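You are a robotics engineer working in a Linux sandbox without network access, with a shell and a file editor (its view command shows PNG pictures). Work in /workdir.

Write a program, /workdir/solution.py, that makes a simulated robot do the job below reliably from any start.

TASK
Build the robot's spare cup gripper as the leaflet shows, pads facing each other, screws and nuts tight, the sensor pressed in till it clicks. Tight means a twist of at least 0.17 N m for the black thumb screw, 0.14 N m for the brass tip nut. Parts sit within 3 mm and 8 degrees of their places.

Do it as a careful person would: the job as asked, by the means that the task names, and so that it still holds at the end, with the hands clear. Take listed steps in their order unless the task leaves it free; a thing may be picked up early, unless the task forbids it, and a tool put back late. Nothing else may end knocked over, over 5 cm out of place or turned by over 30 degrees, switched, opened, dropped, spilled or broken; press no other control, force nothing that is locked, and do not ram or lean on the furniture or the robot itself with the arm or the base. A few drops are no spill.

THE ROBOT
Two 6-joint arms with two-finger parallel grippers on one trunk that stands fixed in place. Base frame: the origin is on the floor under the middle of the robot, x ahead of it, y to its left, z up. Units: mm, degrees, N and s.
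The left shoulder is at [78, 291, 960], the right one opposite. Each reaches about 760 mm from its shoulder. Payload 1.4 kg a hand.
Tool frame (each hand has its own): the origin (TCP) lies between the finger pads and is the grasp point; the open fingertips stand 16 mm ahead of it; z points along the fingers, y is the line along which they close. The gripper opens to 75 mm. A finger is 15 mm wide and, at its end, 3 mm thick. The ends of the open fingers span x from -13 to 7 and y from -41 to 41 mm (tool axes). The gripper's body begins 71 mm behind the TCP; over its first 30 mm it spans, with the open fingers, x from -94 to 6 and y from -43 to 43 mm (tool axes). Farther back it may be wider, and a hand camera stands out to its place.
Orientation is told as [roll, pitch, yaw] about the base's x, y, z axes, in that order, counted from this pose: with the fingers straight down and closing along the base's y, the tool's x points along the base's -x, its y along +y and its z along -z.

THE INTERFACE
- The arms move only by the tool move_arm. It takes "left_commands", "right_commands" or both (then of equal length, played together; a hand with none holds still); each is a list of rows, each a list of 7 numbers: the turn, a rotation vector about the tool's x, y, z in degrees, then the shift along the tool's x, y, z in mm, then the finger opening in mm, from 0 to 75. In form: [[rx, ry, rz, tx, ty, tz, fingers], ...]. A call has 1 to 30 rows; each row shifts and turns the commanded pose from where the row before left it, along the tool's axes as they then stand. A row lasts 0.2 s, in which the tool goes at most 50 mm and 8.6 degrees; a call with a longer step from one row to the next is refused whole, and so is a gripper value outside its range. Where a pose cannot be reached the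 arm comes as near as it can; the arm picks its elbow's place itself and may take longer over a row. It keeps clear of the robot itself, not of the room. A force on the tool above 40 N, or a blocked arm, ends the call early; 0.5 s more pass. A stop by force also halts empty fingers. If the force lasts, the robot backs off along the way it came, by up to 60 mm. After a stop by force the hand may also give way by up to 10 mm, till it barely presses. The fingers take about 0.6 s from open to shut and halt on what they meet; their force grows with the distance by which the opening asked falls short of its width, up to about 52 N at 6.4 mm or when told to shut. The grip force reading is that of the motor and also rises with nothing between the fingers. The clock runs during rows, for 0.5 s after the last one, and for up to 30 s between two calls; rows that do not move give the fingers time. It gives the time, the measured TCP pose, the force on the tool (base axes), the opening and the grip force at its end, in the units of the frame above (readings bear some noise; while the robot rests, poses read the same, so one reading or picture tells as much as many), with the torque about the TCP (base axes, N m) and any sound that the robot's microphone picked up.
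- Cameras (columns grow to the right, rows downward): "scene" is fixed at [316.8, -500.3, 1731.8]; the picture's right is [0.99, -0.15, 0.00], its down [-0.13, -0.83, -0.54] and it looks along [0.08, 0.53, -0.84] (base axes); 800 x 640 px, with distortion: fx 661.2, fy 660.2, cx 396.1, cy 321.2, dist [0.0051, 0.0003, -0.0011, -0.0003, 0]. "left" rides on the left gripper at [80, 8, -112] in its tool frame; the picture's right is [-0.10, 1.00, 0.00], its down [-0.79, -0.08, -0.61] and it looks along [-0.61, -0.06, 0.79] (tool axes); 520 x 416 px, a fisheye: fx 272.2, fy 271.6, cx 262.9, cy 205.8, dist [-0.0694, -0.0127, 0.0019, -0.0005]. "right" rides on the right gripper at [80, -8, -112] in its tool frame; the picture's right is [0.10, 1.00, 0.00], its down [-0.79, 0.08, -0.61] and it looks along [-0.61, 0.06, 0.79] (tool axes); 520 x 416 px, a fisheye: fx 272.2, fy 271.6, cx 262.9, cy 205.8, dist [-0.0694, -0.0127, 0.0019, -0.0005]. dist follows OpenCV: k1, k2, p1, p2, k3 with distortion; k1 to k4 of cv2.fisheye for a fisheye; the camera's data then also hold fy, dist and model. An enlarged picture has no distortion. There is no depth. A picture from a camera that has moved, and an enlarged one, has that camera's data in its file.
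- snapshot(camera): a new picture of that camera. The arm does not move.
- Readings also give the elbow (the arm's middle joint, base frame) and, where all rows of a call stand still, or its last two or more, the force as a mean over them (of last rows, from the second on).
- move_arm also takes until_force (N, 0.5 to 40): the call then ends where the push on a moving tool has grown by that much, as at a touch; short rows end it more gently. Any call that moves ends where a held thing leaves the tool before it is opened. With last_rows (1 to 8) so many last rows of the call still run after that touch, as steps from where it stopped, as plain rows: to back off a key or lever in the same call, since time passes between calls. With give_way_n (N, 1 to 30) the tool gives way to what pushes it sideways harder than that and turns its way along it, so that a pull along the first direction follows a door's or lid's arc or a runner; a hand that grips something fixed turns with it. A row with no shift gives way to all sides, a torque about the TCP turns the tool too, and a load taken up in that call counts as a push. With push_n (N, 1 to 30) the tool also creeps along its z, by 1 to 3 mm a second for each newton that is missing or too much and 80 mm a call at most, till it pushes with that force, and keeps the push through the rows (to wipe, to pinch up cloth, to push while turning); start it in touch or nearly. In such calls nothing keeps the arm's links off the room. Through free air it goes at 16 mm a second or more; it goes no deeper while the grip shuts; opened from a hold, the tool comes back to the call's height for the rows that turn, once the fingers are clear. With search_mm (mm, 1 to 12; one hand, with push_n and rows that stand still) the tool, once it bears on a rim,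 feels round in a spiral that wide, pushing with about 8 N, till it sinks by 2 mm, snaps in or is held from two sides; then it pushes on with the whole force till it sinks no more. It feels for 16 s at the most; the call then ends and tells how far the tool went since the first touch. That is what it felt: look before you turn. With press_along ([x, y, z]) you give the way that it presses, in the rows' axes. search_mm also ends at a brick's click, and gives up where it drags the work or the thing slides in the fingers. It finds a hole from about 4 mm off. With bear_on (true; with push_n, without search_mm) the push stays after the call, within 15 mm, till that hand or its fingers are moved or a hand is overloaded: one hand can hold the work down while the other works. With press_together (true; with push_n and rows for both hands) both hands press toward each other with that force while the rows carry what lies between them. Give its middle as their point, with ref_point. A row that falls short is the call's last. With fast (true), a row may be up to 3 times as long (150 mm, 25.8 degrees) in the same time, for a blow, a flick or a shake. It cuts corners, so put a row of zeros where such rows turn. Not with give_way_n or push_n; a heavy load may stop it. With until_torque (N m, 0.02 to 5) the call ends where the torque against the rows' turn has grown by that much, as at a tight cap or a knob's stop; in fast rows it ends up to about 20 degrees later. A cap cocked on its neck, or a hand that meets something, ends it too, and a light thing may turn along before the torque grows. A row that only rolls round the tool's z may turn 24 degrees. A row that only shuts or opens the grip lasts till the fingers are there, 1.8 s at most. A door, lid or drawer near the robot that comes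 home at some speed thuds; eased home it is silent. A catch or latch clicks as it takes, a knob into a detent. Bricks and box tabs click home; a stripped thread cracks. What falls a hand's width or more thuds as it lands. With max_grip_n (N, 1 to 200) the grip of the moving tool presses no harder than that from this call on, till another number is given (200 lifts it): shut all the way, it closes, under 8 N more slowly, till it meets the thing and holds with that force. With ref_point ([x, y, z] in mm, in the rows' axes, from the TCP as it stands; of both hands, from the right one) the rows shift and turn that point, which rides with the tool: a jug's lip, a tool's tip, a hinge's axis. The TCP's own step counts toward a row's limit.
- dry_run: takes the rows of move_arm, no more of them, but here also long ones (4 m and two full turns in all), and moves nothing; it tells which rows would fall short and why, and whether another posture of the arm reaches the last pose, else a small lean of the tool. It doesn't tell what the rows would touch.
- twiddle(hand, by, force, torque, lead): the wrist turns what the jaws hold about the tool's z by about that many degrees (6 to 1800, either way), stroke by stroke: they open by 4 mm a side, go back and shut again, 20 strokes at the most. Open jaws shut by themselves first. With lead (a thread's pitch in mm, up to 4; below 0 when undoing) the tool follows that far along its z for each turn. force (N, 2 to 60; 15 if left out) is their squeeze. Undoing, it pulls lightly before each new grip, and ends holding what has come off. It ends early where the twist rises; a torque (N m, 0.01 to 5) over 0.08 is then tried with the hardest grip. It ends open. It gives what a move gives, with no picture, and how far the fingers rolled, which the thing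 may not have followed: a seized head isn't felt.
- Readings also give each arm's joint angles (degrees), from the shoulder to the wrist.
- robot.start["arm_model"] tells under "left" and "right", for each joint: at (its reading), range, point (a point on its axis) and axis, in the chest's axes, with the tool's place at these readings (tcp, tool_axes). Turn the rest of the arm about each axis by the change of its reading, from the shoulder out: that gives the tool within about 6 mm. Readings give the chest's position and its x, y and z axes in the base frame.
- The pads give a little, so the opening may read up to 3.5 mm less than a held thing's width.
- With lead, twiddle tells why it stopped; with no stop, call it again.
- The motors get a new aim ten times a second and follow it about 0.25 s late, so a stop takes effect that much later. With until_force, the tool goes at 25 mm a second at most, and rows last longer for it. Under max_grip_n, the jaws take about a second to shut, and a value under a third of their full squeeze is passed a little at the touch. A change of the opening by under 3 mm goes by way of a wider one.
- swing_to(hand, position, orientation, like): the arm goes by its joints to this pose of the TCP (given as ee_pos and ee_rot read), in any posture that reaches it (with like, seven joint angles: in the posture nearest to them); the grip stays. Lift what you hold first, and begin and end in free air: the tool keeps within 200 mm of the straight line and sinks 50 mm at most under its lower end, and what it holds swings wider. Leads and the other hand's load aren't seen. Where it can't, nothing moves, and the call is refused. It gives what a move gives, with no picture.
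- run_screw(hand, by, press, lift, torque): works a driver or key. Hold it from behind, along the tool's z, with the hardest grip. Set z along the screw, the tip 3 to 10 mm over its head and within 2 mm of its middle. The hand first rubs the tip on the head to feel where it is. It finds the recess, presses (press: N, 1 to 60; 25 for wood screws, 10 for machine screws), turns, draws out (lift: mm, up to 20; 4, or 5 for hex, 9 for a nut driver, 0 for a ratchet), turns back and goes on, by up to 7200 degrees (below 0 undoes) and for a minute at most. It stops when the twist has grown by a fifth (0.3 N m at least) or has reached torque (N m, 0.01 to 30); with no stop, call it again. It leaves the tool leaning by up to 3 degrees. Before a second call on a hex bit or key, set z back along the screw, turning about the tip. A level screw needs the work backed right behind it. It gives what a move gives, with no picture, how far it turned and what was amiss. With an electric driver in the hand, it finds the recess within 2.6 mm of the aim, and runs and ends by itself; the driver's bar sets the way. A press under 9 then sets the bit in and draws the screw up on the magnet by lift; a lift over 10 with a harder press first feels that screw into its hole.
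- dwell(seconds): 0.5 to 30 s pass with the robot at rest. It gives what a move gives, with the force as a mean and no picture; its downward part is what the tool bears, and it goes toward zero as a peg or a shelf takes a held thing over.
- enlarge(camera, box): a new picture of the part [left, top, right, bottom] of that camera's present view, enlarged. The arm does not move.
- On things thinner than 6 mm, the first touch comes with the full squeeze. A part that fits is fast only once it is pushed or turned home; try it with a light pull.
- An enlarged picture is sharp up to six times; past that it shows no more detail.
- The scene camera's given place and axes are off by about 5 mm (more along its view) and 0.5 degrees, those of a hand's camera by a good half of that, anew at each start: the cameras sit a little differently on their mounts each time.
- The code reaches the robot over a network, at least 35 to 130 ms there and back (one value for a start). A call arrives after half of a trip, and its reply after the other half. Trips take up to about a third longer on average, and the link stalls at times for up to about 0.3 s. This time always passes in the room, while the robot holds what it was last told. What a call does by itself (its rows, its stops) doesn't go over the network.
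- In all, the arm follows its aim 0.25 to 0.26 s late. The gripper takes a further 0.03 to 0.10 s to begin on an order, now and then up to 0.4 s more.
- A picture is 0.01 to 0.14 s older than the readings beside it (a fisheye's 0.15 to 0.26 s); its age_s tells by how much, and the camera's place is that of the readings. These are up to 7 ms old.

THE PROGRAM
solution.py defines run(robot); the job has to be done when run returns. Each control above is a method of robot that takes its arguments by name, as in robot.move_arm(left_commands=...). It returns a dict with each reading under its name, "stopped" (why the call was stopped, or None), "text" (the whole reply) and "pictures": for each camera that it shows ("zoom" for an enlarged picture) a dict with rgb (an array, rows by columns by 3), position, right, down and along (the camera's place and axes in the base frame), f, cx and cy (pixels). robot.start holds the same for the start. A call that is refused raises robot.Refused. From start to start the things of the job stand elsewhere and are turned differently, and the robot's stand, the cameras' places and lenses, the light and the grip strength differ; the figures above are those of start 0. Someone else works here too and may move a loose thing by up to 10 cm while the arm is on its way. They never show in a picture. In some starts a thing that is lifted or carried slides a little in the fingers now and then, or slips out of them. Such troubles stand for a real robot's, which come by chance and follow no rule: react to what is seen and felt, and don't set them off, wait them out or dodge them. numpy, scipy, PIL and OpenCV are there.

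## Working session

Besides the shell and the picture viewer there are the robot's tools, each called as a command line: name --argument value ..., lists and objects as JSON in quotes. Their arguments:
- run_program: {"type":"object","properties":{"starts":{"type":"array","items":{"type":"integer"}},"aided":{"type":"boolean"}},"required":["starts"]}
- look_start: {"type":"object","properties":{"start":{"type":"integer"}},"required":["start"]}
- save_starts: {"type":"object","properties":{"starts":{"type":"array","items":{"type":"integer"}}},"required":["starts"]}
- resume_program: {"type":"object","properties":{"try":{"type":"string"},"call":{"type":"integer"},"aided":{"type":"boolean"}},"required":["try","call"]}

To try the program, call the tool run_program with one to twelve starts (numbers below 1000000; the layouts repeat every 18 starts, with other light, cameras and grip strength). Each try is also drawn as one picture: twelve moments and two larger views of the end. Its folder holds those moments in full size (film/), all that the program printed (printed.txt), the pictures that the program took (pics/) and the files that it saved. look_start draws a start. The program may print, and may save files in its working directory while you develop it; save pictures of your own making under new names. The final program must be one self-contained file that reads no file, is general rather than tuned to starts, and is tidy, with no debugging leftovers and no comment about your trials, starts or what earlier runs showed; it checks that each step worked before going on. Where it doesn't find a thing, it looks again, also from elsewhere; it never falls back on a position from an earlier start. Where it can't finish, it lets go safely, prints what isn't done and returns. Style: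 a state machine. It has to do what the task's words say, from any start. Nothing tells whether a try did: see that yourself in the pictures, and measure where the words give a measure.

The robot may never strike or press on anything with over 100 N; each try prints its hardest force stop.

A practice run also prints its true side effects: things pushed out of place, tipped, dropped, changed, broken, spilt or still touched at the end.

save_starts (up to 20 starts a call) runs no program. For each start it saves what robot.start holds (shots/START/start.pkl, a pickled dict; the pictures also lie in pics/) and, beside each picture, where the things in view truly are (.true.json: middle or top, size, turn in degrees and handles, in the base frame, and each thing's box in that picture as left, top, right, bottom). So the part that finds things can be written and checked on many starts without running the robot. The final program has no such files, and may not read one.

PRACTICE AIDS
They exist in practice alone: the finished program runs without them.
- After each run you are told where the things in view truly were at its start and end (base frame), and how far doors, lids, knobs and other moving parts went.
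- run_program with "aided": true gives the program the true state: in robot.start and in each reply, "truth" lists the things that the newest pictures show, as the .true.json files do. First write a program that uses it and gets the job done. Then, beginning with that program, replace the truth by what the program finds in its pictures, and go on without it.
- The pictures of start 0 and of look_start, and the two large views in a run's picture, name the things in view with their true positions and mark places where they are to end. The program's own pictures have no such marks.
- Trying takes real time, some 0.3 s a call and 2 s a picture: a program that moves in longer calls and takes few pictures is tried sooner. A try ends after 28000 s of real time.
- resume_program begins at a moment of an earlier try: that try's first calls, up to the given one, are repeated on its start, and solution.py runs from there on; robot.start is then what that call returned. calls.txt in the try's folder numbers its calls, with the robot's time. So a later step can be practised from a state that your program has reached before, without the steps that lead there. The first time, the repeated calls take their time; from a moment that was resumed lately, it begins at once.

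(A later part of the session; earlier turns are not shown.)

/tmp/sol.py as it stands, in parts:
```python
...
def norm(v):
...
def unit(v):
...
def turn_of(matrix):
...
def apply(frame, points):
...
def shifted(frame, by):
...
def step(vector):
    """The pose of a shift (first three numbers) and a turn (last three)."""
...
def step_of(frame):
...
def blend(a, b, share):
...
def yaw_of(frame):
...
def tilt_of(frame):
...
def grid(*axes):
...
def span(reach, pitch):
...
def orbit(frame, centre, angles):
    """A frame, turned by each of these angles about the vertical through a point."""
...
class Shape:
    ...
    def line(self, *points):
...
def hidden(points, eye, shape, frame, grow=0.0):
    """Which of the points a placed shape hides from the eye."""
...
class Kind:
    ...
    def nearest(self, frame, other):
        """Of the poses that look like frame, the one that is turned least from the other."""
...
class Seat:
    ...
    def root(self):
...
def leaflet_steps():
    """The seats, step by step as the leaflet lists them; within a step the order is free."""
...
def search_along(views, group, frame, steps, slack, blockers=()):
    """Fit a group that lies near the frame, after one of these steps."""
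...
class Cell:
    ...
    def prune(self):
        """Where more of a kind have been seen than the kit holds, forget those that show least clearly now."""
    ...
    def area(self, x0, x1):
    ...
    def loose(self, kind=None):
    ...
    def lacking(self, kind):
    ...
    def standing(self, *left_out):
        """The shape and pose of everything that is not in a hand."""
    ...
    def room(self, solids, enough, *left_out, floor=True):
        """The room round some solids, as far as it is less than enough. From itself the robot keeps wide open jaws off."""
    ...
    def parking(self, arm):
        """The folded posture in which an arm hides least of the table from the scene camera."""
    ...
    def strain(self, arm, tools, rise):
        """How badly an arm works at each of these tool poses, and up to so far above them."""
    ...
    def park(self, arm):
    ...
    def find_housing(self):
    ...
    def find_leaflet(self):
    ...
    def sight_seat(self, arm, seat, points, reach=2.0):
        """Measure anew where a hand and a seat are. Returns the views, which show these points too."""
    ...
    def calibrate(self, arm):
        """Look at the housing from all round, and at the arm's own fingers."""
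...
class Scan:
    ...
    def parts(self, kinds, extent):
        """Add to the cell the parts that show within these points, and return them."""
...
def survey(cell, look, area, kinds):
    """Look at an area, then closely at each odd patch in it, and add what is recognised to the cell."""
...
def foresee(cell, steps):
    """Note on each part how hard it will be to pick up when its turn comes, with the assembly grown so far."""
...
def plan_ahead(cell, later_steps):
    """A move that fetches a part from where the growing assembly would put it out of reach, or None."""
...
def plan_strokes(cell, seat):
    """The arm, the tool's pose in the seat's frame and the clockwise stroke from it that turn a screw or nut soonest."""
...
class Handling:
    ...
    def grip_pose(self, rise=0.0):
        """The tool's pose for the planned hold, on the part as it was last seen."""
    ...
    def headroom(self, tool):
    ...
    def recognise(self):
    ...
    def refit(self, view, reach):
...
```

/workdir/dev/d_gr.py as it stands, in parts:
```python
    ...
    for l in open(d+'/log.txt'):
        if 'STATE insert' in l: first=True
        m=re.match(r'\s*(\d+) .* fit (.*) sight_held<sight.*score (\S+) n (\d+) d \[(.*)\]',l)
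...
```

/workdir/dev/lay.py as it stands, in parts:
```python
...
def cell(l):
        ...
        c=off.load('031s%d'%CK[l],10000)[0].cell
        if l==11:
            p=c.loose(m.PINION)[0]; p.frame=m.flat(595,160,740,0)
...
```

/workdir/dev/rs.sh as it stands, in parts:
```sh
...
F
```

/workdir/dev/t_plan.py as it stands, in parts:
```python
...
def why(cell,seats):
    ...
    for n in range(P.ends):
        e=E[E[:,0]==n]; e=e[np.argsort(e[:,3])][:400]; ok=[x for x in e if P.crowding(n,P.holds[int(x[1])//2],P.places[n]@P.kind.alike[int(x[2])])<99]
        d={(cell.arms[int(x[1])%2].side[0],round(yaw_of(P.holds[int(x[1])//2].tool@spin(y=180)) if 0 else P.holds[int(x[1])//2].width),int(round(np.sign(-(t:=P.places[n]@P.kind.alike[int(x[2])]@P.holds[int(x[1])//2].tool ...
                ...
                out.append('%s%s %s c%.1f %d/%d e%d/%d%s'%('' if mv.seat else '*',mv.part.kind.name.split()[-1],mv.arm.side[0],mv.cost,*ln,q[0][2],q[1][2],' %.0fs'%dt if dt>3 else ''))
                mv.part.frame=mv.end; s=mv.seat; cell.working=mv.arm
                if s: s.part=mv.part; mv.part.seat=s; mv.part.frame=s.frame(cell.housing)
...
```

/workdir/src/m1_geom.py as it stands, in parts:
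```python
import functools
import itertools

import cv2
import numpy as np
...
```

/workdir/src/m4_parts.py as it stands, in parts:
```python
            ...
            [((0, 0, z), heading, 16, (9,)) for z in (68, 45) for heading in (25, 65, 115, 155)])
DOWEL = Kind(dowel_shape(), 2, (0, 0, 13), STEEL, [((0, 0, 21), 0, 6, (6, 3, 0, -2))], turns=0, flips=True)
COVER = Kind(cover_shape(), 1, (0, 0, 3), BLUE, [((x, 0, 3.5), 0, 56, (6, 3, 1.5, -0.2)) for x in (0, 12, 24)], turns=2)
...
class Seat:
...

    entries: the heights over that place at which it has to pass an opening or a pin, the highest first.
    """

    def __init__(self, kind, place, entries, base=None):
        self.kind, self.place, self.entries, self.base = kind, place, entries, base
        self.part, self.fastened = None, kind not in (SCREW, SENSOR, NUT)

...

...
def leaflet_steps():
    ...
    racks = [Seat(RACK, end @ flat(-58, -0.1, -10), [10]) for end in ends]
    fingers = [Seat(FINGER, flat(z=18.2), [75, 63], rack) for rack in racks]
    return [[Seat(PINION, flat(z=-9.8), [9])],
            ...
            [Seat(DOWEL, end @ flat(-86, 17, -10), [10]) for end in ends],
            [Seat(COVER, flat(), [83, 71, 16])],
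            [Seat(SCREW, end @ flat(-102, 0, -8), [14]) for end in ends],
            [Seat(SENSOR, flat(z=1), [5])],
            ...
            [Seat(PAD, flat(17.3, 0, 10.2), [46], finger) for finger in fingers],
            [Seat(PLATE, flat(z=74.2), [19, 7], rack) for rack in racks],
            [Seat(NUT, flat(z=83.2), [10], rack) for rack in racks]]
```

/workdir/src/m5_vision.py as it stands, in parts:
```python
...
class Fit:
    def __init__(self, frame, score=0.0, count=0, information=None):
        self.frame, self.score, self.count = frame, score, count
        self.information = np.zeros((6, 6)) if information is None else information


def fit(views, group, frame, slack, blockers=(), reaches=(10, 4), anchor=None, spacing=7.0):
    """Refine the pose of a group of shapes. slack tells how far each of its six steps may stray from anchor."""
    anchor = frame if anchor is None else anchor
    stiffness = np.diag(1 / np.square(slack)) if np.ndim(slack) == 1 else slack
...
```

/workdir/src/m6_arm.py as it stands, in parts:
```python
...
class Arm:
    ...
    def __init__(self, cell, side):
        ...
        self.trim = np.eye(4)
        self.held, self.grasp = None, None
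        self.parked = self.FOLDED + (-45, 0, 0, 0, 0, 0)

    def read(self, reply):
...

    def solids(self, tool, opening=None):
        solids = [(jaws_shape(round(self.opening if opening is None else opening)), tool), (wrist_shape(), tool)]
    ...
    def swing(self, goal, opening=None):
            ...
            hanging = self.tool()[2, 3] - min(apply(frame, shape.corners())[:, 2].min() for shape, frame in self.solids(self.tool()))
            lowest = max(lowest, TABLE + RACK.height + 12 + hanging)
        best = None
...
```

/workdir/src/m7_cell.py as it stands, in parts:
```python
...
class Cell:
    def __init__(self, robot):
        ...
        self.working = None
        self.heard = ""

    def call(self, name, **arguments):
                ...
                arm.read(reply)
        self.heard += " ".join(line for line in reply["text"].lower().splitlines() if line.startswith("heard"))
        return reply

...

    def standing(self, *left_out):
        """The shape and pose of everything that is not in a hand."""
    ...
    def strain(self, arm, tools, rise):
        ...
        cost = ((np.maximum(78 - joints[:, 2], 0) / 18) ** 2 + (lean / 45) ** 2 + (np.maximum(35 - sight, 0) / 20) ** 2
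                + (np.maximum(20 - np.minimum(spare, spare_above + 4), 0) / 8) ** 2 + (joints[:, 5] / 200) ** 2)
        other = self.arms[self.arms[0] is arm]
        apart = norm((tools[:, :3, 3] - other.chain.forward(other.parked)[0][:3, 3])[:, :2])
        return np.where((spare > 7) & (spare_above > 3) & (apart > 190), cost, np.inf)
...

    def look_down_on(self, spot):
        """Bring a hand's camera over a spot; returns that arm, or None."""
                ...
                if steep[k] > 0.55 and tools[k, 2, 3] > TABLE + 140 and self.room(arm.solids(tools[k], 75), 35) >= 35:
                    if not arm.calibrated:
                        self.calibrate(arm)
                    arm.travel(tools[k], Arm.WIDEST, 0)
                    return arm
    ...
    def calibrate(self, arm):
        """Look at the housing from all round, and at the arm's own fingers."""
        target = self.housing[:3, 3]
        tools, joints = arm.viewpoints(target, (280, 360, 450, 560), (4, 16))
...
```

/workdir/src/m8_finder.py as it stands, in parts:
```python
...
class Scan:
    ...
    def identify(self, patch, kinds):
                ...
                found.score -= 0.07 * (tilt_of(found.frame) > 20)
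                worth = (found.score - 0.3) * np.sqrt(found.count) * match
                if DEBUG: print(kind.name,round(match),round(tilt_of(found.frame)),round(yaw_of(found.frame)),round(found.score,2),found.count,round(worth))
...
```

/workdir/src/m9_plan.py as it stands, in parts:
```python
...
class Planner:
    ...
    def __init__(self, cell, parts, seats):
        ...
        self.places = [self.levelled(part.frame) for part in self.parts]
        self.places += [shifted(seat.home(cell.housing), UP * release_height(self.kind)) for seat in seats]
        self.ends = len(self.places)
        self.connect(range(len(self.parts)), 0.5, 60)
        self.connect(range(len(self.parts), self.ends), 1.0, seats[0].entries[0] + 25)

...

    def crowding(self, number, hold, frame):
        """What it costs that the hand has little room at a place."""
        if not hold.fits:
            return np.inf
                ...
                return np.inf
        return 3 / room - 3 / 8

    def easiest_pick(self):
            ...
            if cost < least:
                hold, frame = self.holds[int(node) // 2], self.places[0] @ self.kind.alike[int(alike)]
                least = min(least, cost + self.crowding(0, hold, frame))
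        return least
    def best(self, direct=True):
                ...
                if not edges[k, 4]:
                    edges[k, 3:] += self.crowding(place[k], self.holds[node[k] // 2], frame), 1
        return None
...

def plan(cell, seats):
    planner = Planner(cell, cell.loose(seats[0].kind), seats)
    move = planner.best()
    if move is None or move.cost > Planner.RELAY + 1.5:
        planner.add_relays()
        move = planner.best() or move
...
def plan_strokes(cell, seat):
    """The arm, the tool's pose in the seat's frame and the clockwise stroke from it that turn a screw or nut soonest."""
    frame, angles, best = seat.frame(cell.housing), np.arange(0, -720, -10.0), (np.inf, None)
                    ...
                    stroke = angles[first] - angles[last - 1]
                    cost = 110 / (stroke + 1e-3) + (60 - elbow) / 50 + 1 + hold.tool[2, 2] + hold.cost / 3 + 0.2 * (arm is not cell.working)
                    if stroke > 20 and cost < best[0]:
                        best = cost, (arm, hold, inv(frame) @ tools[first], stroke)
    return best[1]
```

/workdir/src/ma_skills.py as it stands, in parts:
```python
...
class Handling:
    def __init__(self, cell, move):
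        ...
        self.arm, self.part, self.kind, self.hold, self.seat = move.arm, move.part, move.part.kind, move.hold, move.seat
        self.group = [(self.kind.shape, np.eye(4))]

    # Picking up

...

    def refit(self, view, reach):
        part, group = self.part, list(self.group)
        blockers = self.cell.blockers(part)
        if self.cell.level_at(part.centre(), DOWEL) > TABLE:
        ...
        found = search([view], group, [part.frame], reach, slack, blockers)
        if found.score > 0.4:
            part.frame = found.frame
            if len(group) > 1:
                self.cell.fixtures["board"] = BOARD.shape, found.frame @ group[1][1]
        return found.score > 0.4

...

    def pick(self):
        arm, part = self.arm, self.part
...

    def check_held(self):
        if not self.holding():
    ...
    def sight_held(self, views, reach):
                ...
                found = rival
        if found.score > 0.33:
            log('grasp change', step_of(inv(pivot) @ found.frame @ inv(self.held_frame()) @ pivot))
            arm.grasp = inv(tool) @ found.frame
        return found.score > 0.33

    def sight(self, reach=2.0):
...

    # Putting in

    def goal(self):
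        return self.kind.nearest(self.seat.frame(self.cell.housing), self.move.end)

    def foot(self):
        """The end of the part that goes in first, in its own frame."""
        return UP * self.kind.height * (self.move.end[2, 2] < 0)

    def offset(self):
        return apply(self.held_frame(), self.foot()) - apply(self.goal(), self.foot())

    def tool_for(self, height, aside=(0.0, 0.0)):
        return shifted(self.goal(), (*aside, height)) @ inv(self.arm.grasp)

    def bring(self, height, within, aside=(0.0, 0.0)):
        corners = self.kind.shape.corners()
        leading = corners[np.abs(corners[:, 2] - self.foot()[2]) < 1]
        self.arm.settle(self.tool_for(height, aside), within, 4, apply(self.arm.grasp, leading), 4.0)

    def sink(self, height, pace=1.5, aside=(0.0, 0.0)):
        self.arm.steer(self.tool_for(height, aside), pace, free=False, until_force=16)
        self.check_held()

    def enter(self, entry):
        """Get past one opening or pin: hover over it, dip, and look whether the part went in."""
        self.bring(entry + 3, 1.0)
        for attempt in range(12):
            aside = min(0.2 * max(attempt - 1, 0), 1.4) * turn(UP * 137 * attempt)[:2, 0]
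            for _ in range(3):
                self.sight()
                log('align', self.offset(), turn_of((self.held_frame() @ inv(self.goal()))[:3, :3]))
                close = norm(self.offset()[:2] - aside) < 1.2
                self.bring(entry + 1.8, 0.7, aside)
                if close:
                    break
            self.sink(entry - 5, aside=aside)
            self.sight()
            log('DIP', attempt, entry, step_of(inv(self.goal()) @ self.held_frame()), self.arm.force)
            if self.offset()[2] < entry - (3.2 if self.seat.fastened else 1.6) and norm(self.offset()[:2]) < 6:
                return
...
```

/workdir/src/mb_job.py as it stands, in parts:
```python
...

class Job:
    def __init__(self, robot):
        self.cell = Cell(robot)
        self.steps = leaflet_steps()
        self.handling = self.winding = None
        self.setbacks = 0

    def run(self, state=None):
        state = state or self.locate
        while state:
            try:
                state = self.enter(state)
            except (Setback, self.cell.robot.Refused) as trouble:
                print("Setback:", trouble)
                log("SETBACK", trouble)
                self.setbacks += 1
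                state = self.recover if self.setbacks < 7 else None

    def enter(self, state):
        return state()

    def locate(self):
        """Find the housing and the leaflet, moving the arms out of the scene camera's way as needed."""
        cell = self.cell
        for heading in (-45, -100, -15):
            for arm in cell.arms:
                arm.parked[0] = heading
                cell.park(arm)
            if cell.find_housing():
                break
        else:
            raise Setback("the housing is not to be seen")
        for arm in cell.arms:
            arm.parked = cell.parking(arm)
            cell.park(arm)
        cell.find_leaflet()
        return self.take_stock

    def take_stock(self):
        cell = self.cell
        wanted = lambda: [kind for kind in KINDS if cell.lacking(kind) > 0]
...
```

```bash
cd /workdir/dev; sed -i 's/mv.part.frame=mv.end; s=mv.seat;/mv.part.frame=mv.end; mv.part.outlook=0; s=mv.seat;/; s/P.crowding(n,P.holds\[int(x\[1\])\/\/2\],/P.crowding(n,int(x[1]),/' t_plan.py; cat > e1.py <<'E'
from ed import *
edit('m4',
'''[((0, 0, 21), 0, 6, (6, 3, 0, -2))]''','''[((0, 0, 21), 0, 6, (6, 4, 2, 0.7))]''',
'''    entries: the heights over that place at which it has to pass an opening or a pin, the highest first.
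    """

    def __init__(self, kind, place, entries, base=None):
        self.kind, self.place, self.entries, self.base = kind, place, entries, base
''','''    Heights over that place: the part comes in sideways above top, has to pass a close fit at each of the entries,
    and is let go at rest. A screw or nut rests on its thread, and the cover slides down its dowels by itself.
    """

    def __init__(self, kind, place, entries, base=None, top=0.0, rest=0.0):
        self.kind, self.place, self.entries, self.base = kind, place, entries, base
        self.top, self.rest = max(top, entries[0]), rest
''',
'[75, 63], rack)','[63], rack, top=75)',
'[83, 71, 16])','[71, 16], top=83, rest=6)',
'-8), [14])','-8), [14], rest=6.2)',
'[19, 7], rack)','[7], rack, top=19)',
'[10], rack) for rack in racks]]','[10], rack, rest=7.3) for rack in racks]]')

edit('m9',
'UP * release_height(self.kind))','UP * seat.rest)',
'seats[0].entries[0] + 25','seats[0].top + 25',
'''                hold, frame = self.holds[int(node) // 2], self.places[0] @ self.kind.alike[int(alike)]
                least = min(least, cost + self.crowding(0, hold, frame))''',
'''                least = min(least, cost + self.crowding(0, int(node), self.places[0] @ self.kind.alike[int(alike)]))''',
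'self.crowding(place[k], self.holds[node[k] // 2], frame), 1','self.crowding(place[k], node[k], frame), 1',
'''    def crowding(self, number, hold, frame):
        """What it costs that the hand has little room at a place."""
''','''    def crowding(self, number, node, frame):
        """What it costs that the hand has little room at a place, or a poor view of it."""
        hold, arm = self.holds[node // 2], self.cell.arms[node % 2]
''',
'''        return 3 / room - 3 / 8
''','''        return 3 / room - 3 / 8 + self.blindness(arm, tool, frame, left_out, seated)

    def blindness(self, arm, tool, frame, left_out, seated):
        rise = UP * self.seats[0].entries[-1] * seated
        tool, corners = shifted(tool, rise), self.kind.shape.corners()
        points, eye = apply(frame, corners[::len(corners) // 24 + 1]) + rise, apply(tool, arm.mount[:3, 3])
        cost = 3 * np.any([hidden(points, eye, *thing, -2) for thing in self.cell.standing(*left_out)], 0).mean() ** 2
        if seated:
            solids = arm.solids(tool, 20)[:2] + [(arm.links(arm.chain.inverse(tool)[0][0]), np.eye(4))]
            cost += 0.5 * np.any([hidden(points, self.cell.eye[:3, 3], *solid) for solid in solids], 0).mean()
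            cost += (max(np.degrees(np.arcsin(unit(eye - tool[:3, 3])[2])) - 62, 0) / 18) ** 2
        return cost
''',
'''cost = 110 / (stroke + 1e-3) + (60 - elbow) / 50 + 1 + hold.tool[2, 2] + hold.cost / 3 + 0.2 * (arm is not cell.working)
''','''cost = (110 / (stroke + 1e-3) + (60 - elbow) / 50 + 1 + hold.tool[2, 2] + hold.cost / 3
                            + 0.2 * (arm is not cell.working) + 0.3 * arm.wariness(tools[first:last]).mean())
''')
redef('m9','release_height','')
edit('m9','''\n\n\n\ndef plan(''','''\n\n\ndef plan(''') if '\n\n\n\ndef plan(' in open(path('m9')).read() else None

edit('m6',
'''        self.held, self.grasp = None, None
''','''        self.held, self.grasp = None, None
        self.failures = []
''',
'''    def solids(self, tool, opening=None):''','''    def wariness(self, tools):
        """How often a step has lately failed near each of these tool poses."""
        return sum(((norm(tools[:, :3, 3] - failed[:3, 3]) < 50) & (np.einsum("nij,ij->n", tools[:, :3, :3], failed[:3, :3]) > 2.85)
                    for failed in self.failures), np.zeros(len(tools)))

    def solids(self, tool, opening=None):''',
'''            lowest = max(lowest, TABLE + RACK.height + 12 + hanging)''',
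'''            tallest = max([kind.height for kind in KINDS if self.cell.loose(kind) or self.cell.lacking(kind)], default=0)
            lowest = max(lowest, TABLE + tallest + 12 + hanging)''')
redef('m6','slide','')
redef('m6','circle','''
    def circle(self, tool, centre, by, drift, opening, **options):
        """Set the jaws, then turn from a tool pose about the vertical through a drifting point; the wrist is sent ahead."""
        shares = np.linspace(0, 1, int(abs(by) / 16) + 3)
        shares = 0.7 * shares + 0.3 * (0.5 - 0.5 * np.cos(np.pi * shares))
        tools = [shifted(turned, share * drift) for share, turned in zip(shares, orbit(tool, centre, by * shares))]
        way = self.chain.inverse([self.command_for(tool) for tool in tools])[0]
        rates = np.gradient(way, axis=0)[1:]
        sent = way[1:] + self.lead(rates)
        sent[:-1] += rates[:-1] * self.LAG
        self.asked = float(opening)
        return self.play([self.aim] + [self.chain.forward(joints)[0] for joints in sent], 1, fast=True, **options)
''')
edit('m7',
'''(joints[:, 5] / 200) ** 2)
''','''(joints[:, 5] / 200) ** 2
                + 1.5 * arm.wariness(tools))
''',
'''        self.heard = ""
''','''        self.clicked = False
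''',
'''        self.heard += " ".join(line for line in reply["text"].lower().splitlines() if line.startswith("heard"))
''','''        for sound in re.findall("snap|click|pop", " ".join(re.findall("heard.*", reply["text"].lower()))):
            self.clicked = sound != "pop"
''',
'''    def look_down_on(self, spot):''','''    def sight_seated(self, arm, seat, part):
        """Look along a seat's axis for a part that is not held. Returns the best match."""
        home = seat.frame(self.housing)
        views = self.sight_seat(arm, seat, apply(shifted(home, UP * 4), part.kind.shape.corners()), 4.0)
        slides = span(5, 0.5) if part.kind is RACK else (0,)
        tilts = span(4, 0.5) if part.kind is COVER else (0,)
        steps = grid(slides, (0,), np.arange(-1, min(seat.entries[-1], 16) + 2, 0.4), (0,), tilts, (0,))
        return search_along(views, [(part.kind.shape, np.eye(4))], home, steps, (0.7, 0.7, 1.5, 1, 1, 2), self.blockers(part))

    def look_down_on(self, spot):''')
edit('m1','import itertools\n','import itertools\nimport re\n')

s=open(path('ma')).read()
head=s[:s.index('    def pick(self):')]
mid=s[s.index('    def check_held(self):'):s.index('    # Putting in')]
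new=head+'''    def close(self, astray):
        """Shut the jaws on the part, which lies so far from where the hold wants it. Returns whether they have it."""
        arm = self.arm
        arm.set_jaws(0, max_grip_n=200)
        if not self.holding():
            arm.set_jaws(self.hold.width + 2 * Planner.SIDE_ROOM)
            arm.rise(self.headroom(arm.tool()) + 16)
            return False
        arm.held, arm.grasp = self.part, step(step_of(astray) * (1, 0, 1, 0, 1, 0)) @ inv(self.hold.tool)
        return True

    def pick(self):
        arm, part = self.arm, self.part
        lift = self.headroom(self.grip_pose()) + 16
        arm.travel(self.grip_pose(lift), self.hold.width + 2 * Planner.SIDE_ROOM)
        if amiss := self.recognise():
            raise Setback(amiss)
        arm.settle(self.grip_pose(lift - 10), 1.5)
        arm.settle(self.grip_pose(4), 1.0)
        self.refit(arm.view(part.corners(), 25 if self.kind is DOWEL else 8), 4)
        arm.settle(self.grip_pose())
        if not self.close(inv(arm.tool()) @ self.kind.nearest(part.frame, self.move.start) @ self.hold.tool):
            raise Setback("the jaws did not close on the %s" % self.kind.name)
        part.outlook = 0.0
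        arm.rise(30, 4.0)
        self.check_held()

'''+mid+'''    # Putting in

    def goal(self):
        return self.kind.nearest(self.seat.frame(self.cell.housing), self.move.end)

    def foot(self):
        """The middle of the end that goes in first, in the part's own frame."""
        return UP * self.kind.height * (self.move.end[2, 2] < 0)

    def sole(self):
        """Points round that middle."""
        corners = self.kind.shape.corners()
        return corners[np.abs(corners[:, 2] - self.foot()[2]) < 1] * (0.75, 0.75, 0) + self.foot()

    def offset(self):
        return apply(self.held_frame(), self.foot()) - apply(self.goal(), self.foot())

    def height(self):
        """How far the part still has to go down, where it is highest."""
        return (apply(self.held_frame(), self.sole()) - apply(self.goal(), self.sole()))[:, 2].max()

    def aside(self):
        """How far beside the seat to aim: farther with each miss, and mostly along the line of sight, which is least sure."""
        along = unit((self.arm.tool()[:3, :3] @ self.arm.mount[:3, 3])[:2])
        reach, angle = max(self.misses - 1, 0), np.radians(137.5 * (self.misses - 2))
        return min(0.3 * reach, 1.6) * np.cos(angle) * along + min(0.2 * reach, 0.7) * np.sin(angle) * along[::-1] * (1, -1)

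    def tool_for(self, height):
        return shifted(self.goal(), (*self.aside(), height)) @ inv(self.arm.grasp)

    def check_grasp(self):
        """The hand follows a part that has swung in the jaws only as far as it has reach and room."""
        tool, swung = self.tool_for(self.seat.rest), norm(self.arm.grasp[:3, 2] - self.hold.tool[2, :3])
        if swung > 0.1 and (swung > 0.45 or self.cell.strain(self.arm, tool[None], self.seat.top + 14)[0] == np.inf
                            or self.cell.room(self.arm.solids(tool)[:2], 1) < 0.5):
            raise Setback("the %s has swung in the jaws" % self.kind.name)

    def bring(self, height, within):
        self.check_grasp()
        self.arm.settle(self.tool_for(height), within, 4, apply(self.arm.grasp, self.sole()), 4.0)

    def sink(self, height, pace=1.2):
        """Push the part down to this height, and return the height that it is then seen at."""
        self.check_grasp()
        self.arm.steer(self.tool_for(height), pace, free=False, until_force=16)
        self.sight()
        log('DIP', self.misses, round(height, 1), step_of(inv(self.goal()) @ self.held_frame()), self.arm.force)
        return self.height() if norm(self.offset()[:2]) < 4 else np.inf

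    def lift(self, height):
        self.arm.rise(max(height - self.offset()[2], 1), 3.0)

    def enter(self, entry):
        """Get past one close fit: hover over it, dip, and look whether the part went in."""
        rest = self.seat.rest
        while self.misses < 12:
            self.bring(entry + 3, 1.5)
            for _ in range(3):
                self.sight()
                log('align', self.offset(), turn_of((self.held_frame() @ inv(self.goal()))[:3, :3]))
                close = norm(self.offset()[:2] - self.aside()) < 1.8
                self.bring(entry + 2, 0.6)
                if close:
                    break
            for depth in (4, 7):
                height = self.sink(max(entry - depth, rest - 2))
                if height < max(entry - 3, rest + 1.3):
                    return
                if height > entry - 1:
                    break
            self.misses += 1
            self.lift(entry + 3)
        raise Setback("the %s does not go in" % self.kind.name)

    def lower(self):
        """Bring a part that has entered all the way down; ease it back where it cocks. Returns whether it got there."""
        for attempt in range(3):
            if self.sink(self.seat.rest - 1 - attempt, 3.0) < self.seat.rest + (3 if self.kind is SENSOR else 1.6):
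                return True
            self.arm.steer(self.tool_for(self.offset()[2] + 1), free=False)
        return False

    def offer(self):
        """Carry the part over its seat and get it started."""
        self.arm.travel(self.tool_for(self.seat.top + 14))
        self.sight(5.0)
        self.cell.clicked = False
        self.bring(self.seat.top + 3, 1.0)
        for entry in self.seat.entries:
            self.enter(entry)

    def push_home(self):
        while not self.lower():
            self.misses += 3
            self.lift(self.seat.entries[-1] + 3)
            self.enter(self.seat.entries[-1])
        if self.kind is SENSOR:
            self.click_in()
        if self.seat.root().kind is RACK and self.kind is not NUT:
            centre_rack(self.cell, self.arm, self.seat, self.sight)

    def click_in(self):
        """Press harder step by step till the catch is heard."""
        motors = self.arm.motors
        for force in (8, 14, 20, 26):
            if self.cell.clicked:
                break
            self.arm.press(motors, force)
            self.arm.press(motors, 1.5)

    def release(self):
        arm, tool = self.arm, self.arm.tool()
        self.part.frame, arm.held = self.held_frame(), None
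        arm.set_jaws(self.hold.width + Planner.SIDE_ROOM)
        arm.settle(shifted(tool, UP * 2), 1.5, 2)
        arm.steer(shifted(tool, UP * (self.headroom(tool) + 12)), 6.0)

    def retake(self):
        """Take hold again of a part that has not gone all the way down."""
        tool = self.kind.nearest(self.part.frame, self.move.end) @ self.hold.tool
        self.arm.settle(shifted(tool, UP * (self.headroom(tool) + 4)), 1.0)
        self.arm.settle(shifted(tool, UP * 0.7))
        self.retakes += 1
        return self.close(inv(self.arm.tool()) @ tool)

    # Putting down

    def give_up_part(self):
        """The part has fallen: it has to be found anew."""
        self.cell.parts.remove(self.part)
        self.arm.held = None
        self.arm.set_jaws(self.hold.width + Planner.SIDE_ROOM)

    def draw_out(self):
        """Lift the part clear of its seat. Returns False if it is caught there."""
        if not self.seat or norm(self.offset()[:2]) > 25:
            return True
        self.arm.relax()
        self.arm.steer(shifted(self.arm.tool(), UP * max(self.seat.top + 14 - self.offset()[2], 1)), 3.0, False, until_force=20)
        return self.offset()[2] > self.seat.top + 6

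    def set_down(self, end):
        """Lay the part down, to be taken up again in another way. If it has swung far, the table sets it straight."""
        arm = self.arm
        if not self.hold.rough:
            self.sight_held([arm.view(apply(self.held_frame(), self.kind.shape.corners()))], 4.0)
        planned = end @ self.hold.tool
        for share in (1, 0.6, 0.3, 0):
            tool = blend(planned, end @ inv(arm.grasp), share)
            lowest = [apply(frame, self.kind.shape.corners())[:, 2].min() for frame in (end, tool @ arm.grasp)]
            tool = shifted(tool, UP * (lowest[0] - lowest[1]))
            if self.cell.strain(arm, tool[None], 40)[0] < np.inf and self.cell.room(arm.solids(tool)[1:2], 4) >= 4:
                break
        arm.travel(shifted(tool, UP * 25))
        self.check_held()
        arm.settle(shifted(tool, UP * 12), 0.7 if self.kind is DOWEL else 1.5)
        arm.steer(shifted(tool, UP * -6), 1.0, False, until_force=5)
        self.release()
        self.part.frame = shifted(end, (self.part.frame - end)[:3, 3] * (1, 1, 0))
        self.recognise()


def rack_astray(cell, arm, seat):
    """How far the rack under a seat has slid along the housing."""
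    rack = seat.root()
    frame = rack.part.frame if rack.part else arm.tool() @ arm.grasp
    return (apply(frame, UP * 30) - rack.home(cell.housing)[:3, 3]) @ cell.housing[:3, 0]


def centre_rack(cell, arm, seat, sight):
    """A rack slides easily; push it back to its place by the part that the hand holds."""
    if abs(rack_astray(cell, arm, seat)) < 1.3:
        return
    for _ in range(8):
        astray = rack_astray(cell, arm, seat)
        log('centre', astray)
        if abs(astray) < 0.8:
            break
        arm.shift(cell.housing[:3, 0] * -np.clip(astray, -2.5, 2.5), 1.0)
        sight()
    arm.relax()


class Winding:
    """Turns a screw or nut down, stroke by stroke. At the last the jaws slip on it: their squeeze sets the twist."""

    PITCH = 1.0
    TIGHT = 0.22
    LAST_STROKE = 28

    def __init__(self, cell, seat, arm, hold, tool, stroke):
        self.cell, self.seat, self.arm, self.hold, self.stroke = cell, seat, arm, hold, stroke
        self.first = shifted(tool, -seat.frame(cell.housing)[:3, 3])
        self.foot = seat.part.frame[:3, 3]
        self.wide = hold.width + 9
        self.angle = self.unseen = 0.0
        self.idle_torques = [0.07]

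    def height(self):
        return self.foot[2] - self.seat.home(self.cell.housing)[2, 3]

    def tool(self, rise=0.0):
        return orbit(shifted(self.first, self.foot + UP * rise), self.foot, [-self.angle])[0]

    def sight(self):
        found = self.cell.sight_seated(self.arm, self.seat, self.seat.part)
        frame = self.seat.frame(self.cell.housing)
        log('HEIGHT', round(self.height(), 1), step_of(inv(frame) @ found.frame), round(found.score, 2))
        height = (found.frame - frame)[2, 3] if found.score > 0.3 else self.height()
        self.seat.part.frame = shifted(frame, UP * max(height, 0))
        self.foot, self.unseen = self.seat.part.frame[:3, 3], 0.0

    def hover(self):
        self.arm.travel(self.tool(22), self.wide)
        self.sight()

    def descend(self):
        self.arm.settle(self.tool(9), 1.0)
        self.arm.settle(self.tool(), 1.0)

    def turn_to(self, angle, opening, drift, **options):
        """Carry the jaws round to this angle, clockwise from the start of a stroke. Returns why they stopped early, or None."""
        stopped = self.arm.circle(self.tool(), self.foot, self.angle - angle, drift, opening, **options)
        self.angle = self.stroke / 2
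        self.angle -= yaw_of(self.arm.tool() @ inv(self.tool()))
        return stopped

    def stroke_on(self, length, squeeze, **options):
        """Open, go back, take hold and turn, with a pull toward where the part belongs. Returns why that stopped early, or None."""
        arm, start = self.arm, (self.stroke - length) / 2
        self.turn_to(start, self.wide, np.zeros(3), max_grip_n=200)
        self.angle = start
        if self.unseen > 650:
            arm.play([])
            self.sight()
        arm.settle(self.tool(), 1.8, 3)
        drift = np.clip(self.seat.home(self.cell.housing)[:3, 3] - self.foot, (-1.5, -1.5, -0.7), (1.5, 1.5, -0.4))
        stopped = self.turn_to(start + length, 0, drift, max_grip_n=squeeze, **options)
        turned = self.angle - start
        log('WIND', round(turned), squeeze, round(self.height(), 1), arm.torque, arm.force, arm.opening, bool(stopped))
        if abs(arm.opening + 1 - self.hold.width) > 3:
            raise Setback("the jaws lost the %s" % self.seat.kind.name)
        self.foot = self.foot + np.r_[drift[:2] * turned / length, -min(self.PITCH * turned / 360, self.height())]
        self.unseen += turned
        return stopped

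    def twist(self):
        return self.arm.torque[2] - np.median(self.idle_torques)

    def run_down(self, torque):
        """Long strokes, till the twist rises or the thread should be used up."""
        for _ in range(int((self.height() / self.PITCH + 1) * 360 / self.stroke) + 1):
            if self.stroke_on(self.stroke, 36, until_torque=torque) or self.twist() > self.TIGHT:
                break
            self.idle_torques.append(self.arm.torque[2])

    def pull_tight(self):
        """Short strokes with a squeeze that grows till the twist is enough twice over. Returns False if it turns freely."""
        squeeze, enough = 36, 0
        for _ in range(6):
            self.unseen = np.inf
            self.stroke_on(min(self.LAST_STROKE, self.stroke), squeeze)
            enough = enough + 1 if self.twist() > self.TIGHT else 0
            if self.twist() < 0.08 or enough == 2:
                break
            squeeze += 0 if enough else 4
        return enough == 2

    def wind(self):
        for torque in np.linspace(0.12, 0.2, 6):
            self.run_down(torque)
            if self.pull_tight():
                return True
        return False

    def centre(self):
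        """Bring the rack back by its nut, with too light a hold to turn that."""
        self.descend()
        self.arm.set_jaws(0, max_grip_n=12)
        centre_rack(self.cell, self.arm, self.seat, self.sight)

    def withdraw(self):
        tool = self.arm.tool()
        self.arm.set_jaws(self.wide, max_grip_n=200)
        self.arm.steer(shifted(tool, UP * 22), 6.0)
'''
open(path('ma'),'w').write(new)
edit('ma','''        self.group = [(self.kind.shape, np.eye(4))]
''','''        self.group = [(self.kind.shape, np.eye(4))]
        self.misses = self.retakes = 0
''',
'''        if found.score > 0.4:
            part.frame = found.frame
            if len(group) > 1:
                self.cell.fixtures["board"] = BOARD.shape, found.frame @ group[1][1]
        return found.score > 0.4''','''        if found.score > 0.33:
            part.frame = found.frame
            if len(group) > 1:
                self.cell.fixtures["board"] = BOARD.shape, found.frame @ group[1][1]
        return found.score > 0.33 or found.count < 15''',
'''    def refit(self, view, reach):
''','''    def refit(self, view, reach):
        """Measure the part's place more finely. Returns False if it is plain that the part is not there."""
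''')
edit('m9','inv(frame) @ tools[first], stroke)','tools[first], stroke)',"the tool's pose in the seat's frame and","the tool's pose and")
E
python e1.py; grep -n "def plan(" -B5 ../src/m9_plan.py
```

```text
178-                if not edges[k, 4]:
179-                    edges[k, 3:] += self.crowding(place[k], node[k], frame), 1
180-        return None
181-
182-
183:def plan(cell, seats):
```

```bash
cd /workdir/dev; cat > e1.py <<'E'
from ed import *
edit('ma','''        arm.steer(shifted(tool, UP * -6), 1.0, False, until_force=5)
''','''        arm.steer(shifted(tool, UP * -3.5), 1.5, False, until_force=14)
        arm.relax()
''')
s=open(path('mb')).read()
head=s[:s.index('class Job:')]
open(path('mb'),'w').write(head+'''class Job:
    PATIENCE = 10

    def __init__(self, robot):
        self.cell = Cell(robot)
        self.steps = leaflet_steps()
        self.seats = [seat for step in self.steps for seat in step]
        self.untrued = list(self.steps[-1])
        self.handling = self.winding = None
        self.setbacks = self.relays = 0

    def run(self, state=None):
        state = state or self.locate
        while state:
            try:
                state = self.enter(state)
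            except (Setback, self.cell.robot.Refused) as trouble:
                print("Setback:", trouble)
                log("SETBACK", trouble)
                self.setbacks += 1
                state = self.recover if self.setbacks < self.PATIENCE + 3 else None
        self.report()

    def enter(self, state):
        return state()

    def report(self):
        missing = ["%s not %s" % (seat.kind.name, "fastened" if seat.part else "in place")
                   for seat in self.seats if not (seat.part and seat.fastened)]
        print("Not done: " + ", ".join(missing) if missing else "The gripper is built.")

    def open_steps(self):
        return [free for step in self.steps if (free := [seat for seat in step if not seat.part])]

    def progress(self):
        self.setbacks = self.relays = 0
        for arm in self.cell.arms:
            arm.failures = []

    # Finding things

    def locate(self):
        """Find the housing and the leaflet, moving the arms out of the scene camera's way as needed."""
        cell = self.cell
        for heading in (-45, -100, -15):
            for arm in cell.arms:
                arm.parked[0] = heading
                cell.park(arm)
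            if cell.find_housing():
                break
        else:
            raise Setback("the housing is not to be seen")
        for arm in cell.arms:
            arm.parked = cell.parking(arm)
            cell.park(arm)
        cell.find_leaflet()
        return self.take_stock

    def take_stock(self):
        """Look for the parts that are unaccounted for, with the scene camera."""
        cell = self.cell
        for arm in cell.arms:
            cell.park(arm)
        if "board" not in cell.fixtures:
            survey(cell, cell.scene_view, cell.area(-560, 560), [BOARD, COVER])
        kinds = cell.wanted()
        for x in (-380, 0, 380):
            survey(cell, cell.scene_view, cell.area(x - 200, x + 200), kinds)
        cell.prune()
        return self.look_closer if cell.wanted() else self.choose

    def look_closer(self):
        """Look for them with the hands' cameras."""
        cell = self.cell
        for x, y in grid((0, -200, 200, -400, 400), (-90, 90)):
            spot = apply(cell.housing, (x, y, -HOUSING_HEIGHT))
            if cell.wanted() and (arm := cell.look_down_on(spot)):
                survey(cell, arm.view, spot + grid((-130, 130), (-130, 130), (0,)), cell.wanted())
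                cell.prune()
        return self.choose

    def choose(self):
        cell, open_steps = self.cell, self.open_steps()
        log('stock', [(p.kind.name, p.frame[:2, 3].round(), int(tilt_of(p.frame)), round(p.score, 2)) for p in cell.loose()])
        if self.setbacks >= self.PATIENCE or self.relays >= self.PATIENCE:
            return self.finish
        if any(seat.part and not seat.fastened for seat in self.seats):
            return self.tighten
        if not open_steps:
            return self.true_up if self.untrued else self.finish
        if not self.handling:
            foresee(cell, open_steps)
        seats = open_steps[0]
        if not cell.loose(seats[0].kind):
            raise Setback("no %s is in sight" % seats[0].kind.name)
        move = plan_ahead(cell, open_steps[1:]) or plan(cell, seats)
        if move is None:
            cell.parts = [part for part in cell.parts if part not in cell.loose(seats[0].kind)]
            raise Setback("no arm can bring the %s to its seat" % seats[0].kind.name)
        log('PLAN', move.part.kind.name, move.arm.side, 'cost %.1f' % move.cost, 'lean', [round(np.sign(-(f @ move.hold.tool)[2, 0]) * (180 - tilt_of(f @ move.hold.tool))) for f in (move.start, move.end)], 'seat' if move.seat else 'rough' if move.hold.rough else 'relay')
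        cell.calibrate(move.arm)
        self.handling = Handling(cell, move)
        return self.pick

    # Fitting one part

    def pick(self):
        self.handling.pick()
        return self.offer if self.handling.seat else self.relay

    def relay(self):
        self.relays += 1
        self.handling.set_down(self.handling.move.end)
        return self.take_stock if self.cell.lacking(self.handling.kind) > 0 else self.choose

    def offer(self):
        self.handling.offer()
        return self.push_home

    def push_home(self):
        self.handling.push_home()
        return self.let_go

    def let_go(self):
        self.handling.release()
        return self.inspect

    def inspect(self):
        """See that the part has stayed in its seat, and all the way down."""
        cell, handling = self.cell, self.handling
        part, seat = handling.part, handling.seat
        found = cell.sight_seated(handling.arm, seat, part)
        if found.score < 0.4 or found.count < 25:
            found = max(found, cell.sight_seated(cell.look_at(handling.arm, seat), seat, part), key=Fit.evidence)
        height = (apply(found.frame, handling.sole()) - apply(seat.frame(cell.housing), handling.sole()))[:, 2].max()
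        log('SEATED', part.kind.name, round(found.score, 2), step_of(inv(seat.home(cell.housing)) @ found.frame), found.count)
        if found.score < 0.3:
            cell.parts.remove(part)
            raise Setback("the %s has not stayed in its seat" % part.kind.name)
        part.frame = found.frame
        home = cell.clicked if part.kind is SENSOR else height < seat.rest * (part.kind in THREADED) + 1.8 + 0.4 * handling.retakes
        if not home:
            return self.retake
        part.seat, seat.part, seat.fastened = seat, part, part.kind not in THREADED
        if part.kind is not RACK:
            part.frame = shifted(seat.frame(cell.housing), UP * height * (part.kind in THREADED))
        self.progress()
        return self.choose

    def retake(self):
        if not self.handling.retake() or self.handling.retakes > 2:
            raise Setback("the %s does not go home" % self.handling.kind.name)
        return self.push_home

    def wind_on(self, seat):
        """Bring a hand over a screw or nut."""
        strokes = plan_strokes(self.cell, seat)
        if strokes is None:
            raise Setback("no arm can turn the %s" % seat.kind.name)
        log('STROKES', strokes[0].side, 180 - tilt_of(strokes[2]), strokes[3])
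        self.cell.calibrate(strokes[0])
        self.winding = Winding(self.cell, seat, *strokes)
        self.winding.hover()
        return self.winding

    def tighten(self):
        seat = next(seat for seat in self.seats if seat.part and not seat.fastened)
        winding = self.wind_on(seat)
        winding.descend()
        tight = winding.wind()
        winding.withdraw()
        winding.sight()
        self.winding = None
        if not tight or winding.height() > 1.5:
            raise Setback("the %s is not tight" % seat.kind.name)
        seat.fastened = True
        self.progress()
        return self.choose

    def true_up(self):
        """Leave a rack, with all that it carries, where the leaflet shows it."""
        seat = self.untrued[0]
        winding = self.wind_on(seat)
        for leeway in (1.2, 1.3, 1.5, 1.8, 2.0):
            log('NOTE rack astray %.1f' % rack_astray(self.cell, winding.arm, seat))
            if abs(rack_astray(self.cell, winding.arm, seat)) < leeway:
                break
            winding.centre()
            winding.withdraw()
            winding.sight()
        self.winding = None
        self.untrued.remove(seat)
        return self.choose

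    # Setbacks, and the end

    def recover(self):
        """Free the hand, whatever went wrong, and see what lies where now."""
        cell, handling, winding, self.winding = self.cell, self.handling, self.winding, None
        if cell.housing is None:
            return self.locate
        if cell.working:
            cell.working.failures.append(cell.working.tool())
        if winding:
            winding.withdraw()
        if handling and handling.arm.held:
            if handling.holding():
                return self.put_back
            handling.give_up_part()
        cell.prune()
        return self.take_stock if cell.wanted() else self.choose

    def put_back(self):
        handling = self.handling
        if not handling.draw_out():
            handling.arm.relax()
            return self.let_go
        handling.set_down(handling.move.start)
        return self.take_stock if self.cell.wanted() else self.choose

    def finish(self):
        for arm in self.cell.arms:
            self.cell.park(arm)


def run(robot):
    Job(robot).run()
''')
edit('m5','''        self.information = np.zeros((6, 6)) if information is None else information
''','''        self.information = np.zeros((6, 6)) if information is None else information

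    def evidence(self):
        """How strongly the edges speak for this pose, beyond what chance would give."""
        return (self.score - 0.3) * np.sqrt(self.count)
''')
edit('m8','worth = (found.score - 0.3) * np.sqrt(found.count) * match','worth = found.evidence() * match')
edit('m4','None, kind not in (SCREW, SENSOR, NUT)','None, False')
edit('ma','''        self.arm.settle(shifted(tool, UP * (self.headroom(tool) + 4)), 1.0)
        self.arm.settle(shifted(tool, UP * 0.7))
''','''        self.arm.travel(shifted(tool, UP * (self.headroom(tool) + 12)), self.hold.width + 2 * Planner.SIDE_ROOM)
        self.cell.sight_seat(self.arm, self.seat, self.part.corners(), 4.0)
        self.arm.settle(shifted(tool, UP * (self.headroom(tool) + 3)), 1.0)
        self.arm.settle(shifted(tool, UP * 0.7))
''')
edit('m7','''    def standing(self, *left_out):''','''    def wanted(self):
        return [kind for kind in KINDS if self.lacking(kind) > 0]

    def standing(self, *left_out):''',
'''        """Look at the housing from all round, and at the arm's own fingers."""
''','''        """Look at the housing from all round, and at the arm's own fingers, unless that has been done."""
        if arm.calibrated:
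            return
''',
'''                    if not arm.calibrated:
                        self.calibrate(arm)
''','''                    self.calibrate(arm)
''',
'''    def look_down_on(self, spot):''','''    def look_at(self, arm, seat):
        """Bring a hand's camera to where it has a free, slanting view of a seat and leaves one to the scene camera."""
        spot = apply(seat.home(self.housing), UP * (seat.kind.height - 2))
        tools, joints = arm.viewpoints(spot, (250, 320), (4, 16))
        eyes = (tools @ arm.mount)[:, :3, 3]
        for k in np.argsort(np.abs(unit(eyes - spot)[:, 2] - 0.7) + norm(joints - arm.joints) / 300)[:200]:
            screened = any(hidden(spot[None], eyes[k], *thing, 3)[0] for thing in self.standing(*self.loose(seat.kind)))
            if not screened and self.room(arm.solids(tools[k]), 25) >= 25:
                arm.travel(tools[k], within=0)
                break
        return arm

    def look_down_on(self, spot):''')
E
python e1.py; sed -i "s/'STATE insert'/'STATE offer'/" d_gr.py; OMP_NUM_THREADS=1 ALL=1 timeout 550 python t_plan.py 16 3 15 14 2>&1 | tail -20 & (OMP_NUM_THREADS=1 timeout 550 python t_plan.py 0 1 2 9 10 2>&1 | tail -20); wait
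```

```text
Traceback (most recent call last):
  File "/workdir/dev/t_plan.py", line 15, in <module>
    ST=leaflet_steps(); foresee(cell,ST)
                        ~~~~~~~^^^^^^^^^
  File "/workdir/src/m9_plan.py", line 199, in foresee
    part.outlook = Planner(cell, [part], seats).easiest_pick()
                   ~~~~~~~^^^^^^^^^^^^^^^^^^^^^
  File "/workdir/src/m9_plan.py", line 54, in __init__
    self.connect(range(len(self.parts)), 0.5, 60)
    ~~~~~~~~~~~~^^^^^^^^^^^^^^^^^^^^^^^^^^^^^^^^^
  File "/workdir/src/m9_plan.py", line 79, in connect
    cost = care * self.cell.strain(arm, tools, rise) + hold_costs[hold] / 2 + extra + 0.01
                  ~~~~~~~~~~~~~~~~^^^^^^^^^^^^^^^^^^
  File "/workdir/src/m7_cell.py", line 164, in strain
    + 1.5 * arm.wariness(tools))
            ~~~~~~~~~~~~^^^^^^^
  File "/workdir/src/m6_arm.py", line 93, in wariness
    for failed in self.failures), np.zeros(len(tools)))
                  ^^^^^^^^^^^^^
AttributeError: 'Arm' object has no attribute 'failures'
Traceback (most recent call last):
  File "/workdir/dev/t_plan.py", line 15, in <module>
    ST=leaflet_steps(); foresee(cell,ST)
                        ~~~~~~~^^^^^^^^^
  File "/workdir/src/m9_plan.py", line 199, in foresee
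    part.outlook = Planner(cell, [part], seats).easiest_pick()
                   ~~~~~~~^^^^^^^^^^^^^^^^^^^^^
  File "/workdir/src/m9_plan.py", line 54, in __init__
    self.connect(range(len(self.parts)), 0.5, 60)
    ~~~~~~~~~~~~^^^^^^^^^^^^^^^^^^^^^^^^^^^^^^^^^
  File "/workdir/src/m9_plan.py", line 79, in connect
    cost = care * self.cell.strain(arm, tools, rise) + hold_costs[hold] / 2 + extra + 0.01
                  ~~~~~~~~~~~~~~~~^^^^^^^^^^^^^^^^^^
  File "/workdir/src/m7_cell.py", line 164, in strain
    + 1.5 * arm.wariness(tools))
            ~~~~~~~~~~~~^^^^^^^
  File "/workdir/src/m6_arm.py", line 93, in wariness
    for failed in self.failures), np.zeros(len(tools)))
                  ^^^^^^^^^^^^^
AttributeError: 'Arm' object has no attribute 'failures'
```

```bash
cd /workdir/dev; sed -i "s/        if l==11:/        for a in c.arms: a.failures=[]; a.motors=a.joints; a.corrections=0\n        if l==11:/" lay.py; OMP_NUM_THREADS=1 ALL=1 timeout 550 python t_plan.py 16 3 15 14 2>&1 | tail -20 & (OMP_NUM_THREADS=1 timeout 550 python t_plan.py 0 1 2 9 10 4 5 6 7 8 11 12 13 17 2>&1 | tail -20); wait
```

```text
== 0 [476. 151.] 90 cpu 61 *finger r c5.5 24/25 e70/78 3s; *finger r c7.4 39/40 e66/59; *pad r c5.5 20/20 e92/69; *pad r c7.8 -10/-10 e47/57; *nut r c4.1 25/25 e65/79
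== 1 [480. 198.] 90 cpu 55 *sensor r c4.3 19/19 e111/74; *finger r c4.9 20/19 e73/71; *pad r c5.2 19/20 e110/73
== 2 [ 474. -106.] 90 cpu 48 *rack l c4.9 34/35 e73/95; *screw r c13.6 -29/50 e95/142 3s
== 9 [541. 153.] 90 cpu 46 rack l c7.3 44/45 e54/108; *screw r c10.2 50/-23 e76/90; finger r c7.4 55/54 e53/57; *finger r c7.5 35/35 e68/73; *pad r c13.4 39/-50 e96/77; *plate r c7.7 39/40 e59/76; *nut r c5.9 40/40 e59/88
Traceback (most recent call last):
  File "/workdir/dev/t_plan.py", line 13, in <module>
    cell=lay.cell(l); out=[]; T=time.process_time()
  File "/workdir/dev/lay.py", line 14, in cell
    st=EM[l]; R=Emu('011_start%d'%st); c=m.Cell(R)
                ~~~^^^^^^^^^^^^^^^^^^
  File "/workdir/dev/emu.py", line 7, in __init__
    s.d=d=pickle.load(open(f'/workdir/runs/{run}/data.pkl','rb')); s.start=dict(d['start']); s.start.update(d['last']); s.n=0; s.log=[]
                      ~~~~^^^^^^^^^^^^^^^^^^^^^^^^^^^^^^^^^^^^^^
FileNotFoundError: [Errno 2] No such file or directory: '/workdir/runs/011_start100/data.pkl'
== 16 [549.  10.] 45 cpu 54 pinion l c3.5 29/30 e91/61; rack l c8.6 55/54 e52/101; *screw l c17.7 50/-23 e40/99; *rack r c21.0 59/59 e47/121; rack r c7.4 50/50 e111/62; dowel r c3.0 -19/-19 e85/69 7s; dowel l c8.8 50/50 e135/64; *cover l c16.0 45/45 e51/124 6s; cover r c5.7 30/30 e115/67; screw l c1.9 -39/30 e87/66; [r 25 150]; *screw r c17.7 54/-19 e90/114; screw l c7.5 -23/50 e53/82; [l 70 50]; sensor r c4.1 30/30 e88/54; finger r c1.7 29/30 e121/73; *finger r c8.4 19/19 e110/82; finger l c4.8 40/40 e111/67; pad r c2.2 29/30 e99/69; pad r c5.6 45/45 e66/63; *plate l c5.6 0/0 e88/92; plate r c2.7 30/30 e83/71; plate l c5.6 39/40 e104/64; nut r c1.7 30/30 e137/69; [r 40 110]; nut l c4.1 39/40 e141/62; [l 54 100]
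== 3 [555.  23.] 45 cpu 47 pinion r c5.2 40/40 e75/72; rack l c1.6 35/35 e72/70; *rack l c11.2 59/59 e51/77; rack l c2.5 50/50 e66/81; dowel l c2.8 35/35 e125/85 4s; dowel l c4.7 55/54 e141/70; *cover l c14.0 45/45 e55/124 9s; cover r c6.1 35/35 e131/72; screw r c0.8 19/19 e98/73; [r 30 150]; screw l c2.0 45/45 e121/73; [l 70 50]; sensor l c1.9 35/35 e77/72; finger r c3.9 29/30 e99/71; *finger l c7.1 50/50 e72/89; finger l c2.4 45/45 e93/74; pad r c2.9 35/35 e92/71; pad r c5.5 50/50 e103/67; plate l c3.0 34/35 e105/69; NONE tip plate0; nut r c2.3 29/30 e98/64; [r 45 110]; *nut r c5.0 0/0 e91/83; nut l c2.1 45/45 e81/73; [l 59 100]
== 15 [493. 146.] 91 cpu 73 *pad l c10.6 35/35 e52/114; pinion l c3.4 30/30 e75/104 4s; rack l c2.1 40/40 e79/114; *rack l c6.1 40/40 e67/122; rack l c1.9 19/20 e100/71; dowel l c2.2 0/0 e75/75 8s; dowel l c2.4 -9/-10 e73/68 4s; cover l c2.2 0/0 e99/76; screw l c0.5 0/0 e122/75; [l 25 110]; screw l c2.0 40/40 e153/87; [r 45 100]; *sensor l c13.6 50/-40 e142/141; sensor l c4.1 -24/70 e107/133; *finger r c5.7 -9/-10 e70/73 5s; finger l c2.0 -19/-20 e87/83; finger l c6.4 35/35 e41/95 3s; pad l c1.3 10/10 e94/73; *pad l c7.3 40/40 e56/142; pad l c2.0 -19/-20 e94/79; plate l c2.1 9/10 e118/68; *plate r c9.7 30/30 e53/83 5s; plate l c3.2 -20/-20 e90/75; *nut r c4.0 -10/-10 e75/74; nut l c0.8 -10/-10 e78/75; [l 10 210]; *nut r c6.6 -29/-30 e58/73; nut l c1.7 -30/-30 e110/68; [l 30 130]
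== 14 [309. 435.] 135 cpu 41 pinion l c1.1 0/0 e81/116; rack l c0.1 0/0 e107/105; rack l c0.2 -9/-10 e75/103; dowel l c1.2 0/0 e106/114 4s; dowel l c1.7 0/0 e119/114 4s; cover l c0.7 0/0 e126/122; screw l c1.4 20/19 e62/129; [l 19 130]; screw l c3.2 34/35 e61/130; [l 10 130]; sensor l c1.5 -20/-19 e68/93; finger l c0.8 9/10 e81/116; finger l c2.9 -9/-10 e141/103; pad l c1.9 20/19 e68/122; pad l c3.5 30/30 e57/124; plate l c1.7 0/0 e58/108; plate l c1.9 -9/-10 e141/100; nut l c0.2 0/0 e77/111; [l 0 230]; nut l c3.7 35/35 e54/123; [l 10 230]
```

```bash
cd /workdir; python -m pyflakes --version 2>&1 | head -1; dev/rs.sh 032_start127 1203 False "job.seats=[s for st in job.steps for s in st]; job.untrued=list(job.steps[-1]); job.relays=0; job.cell.clicked=False
    for a in job.cell.arms: a.corrections=0; a.failures=[]
    for s,n in zip(job.seats,[s for st in m.leaflet_steps() for s in st]): s.top,s.rest,s.entries=n.top,n.rest,n.entries"
```

```text
python3.13: No module named pyflakes
```

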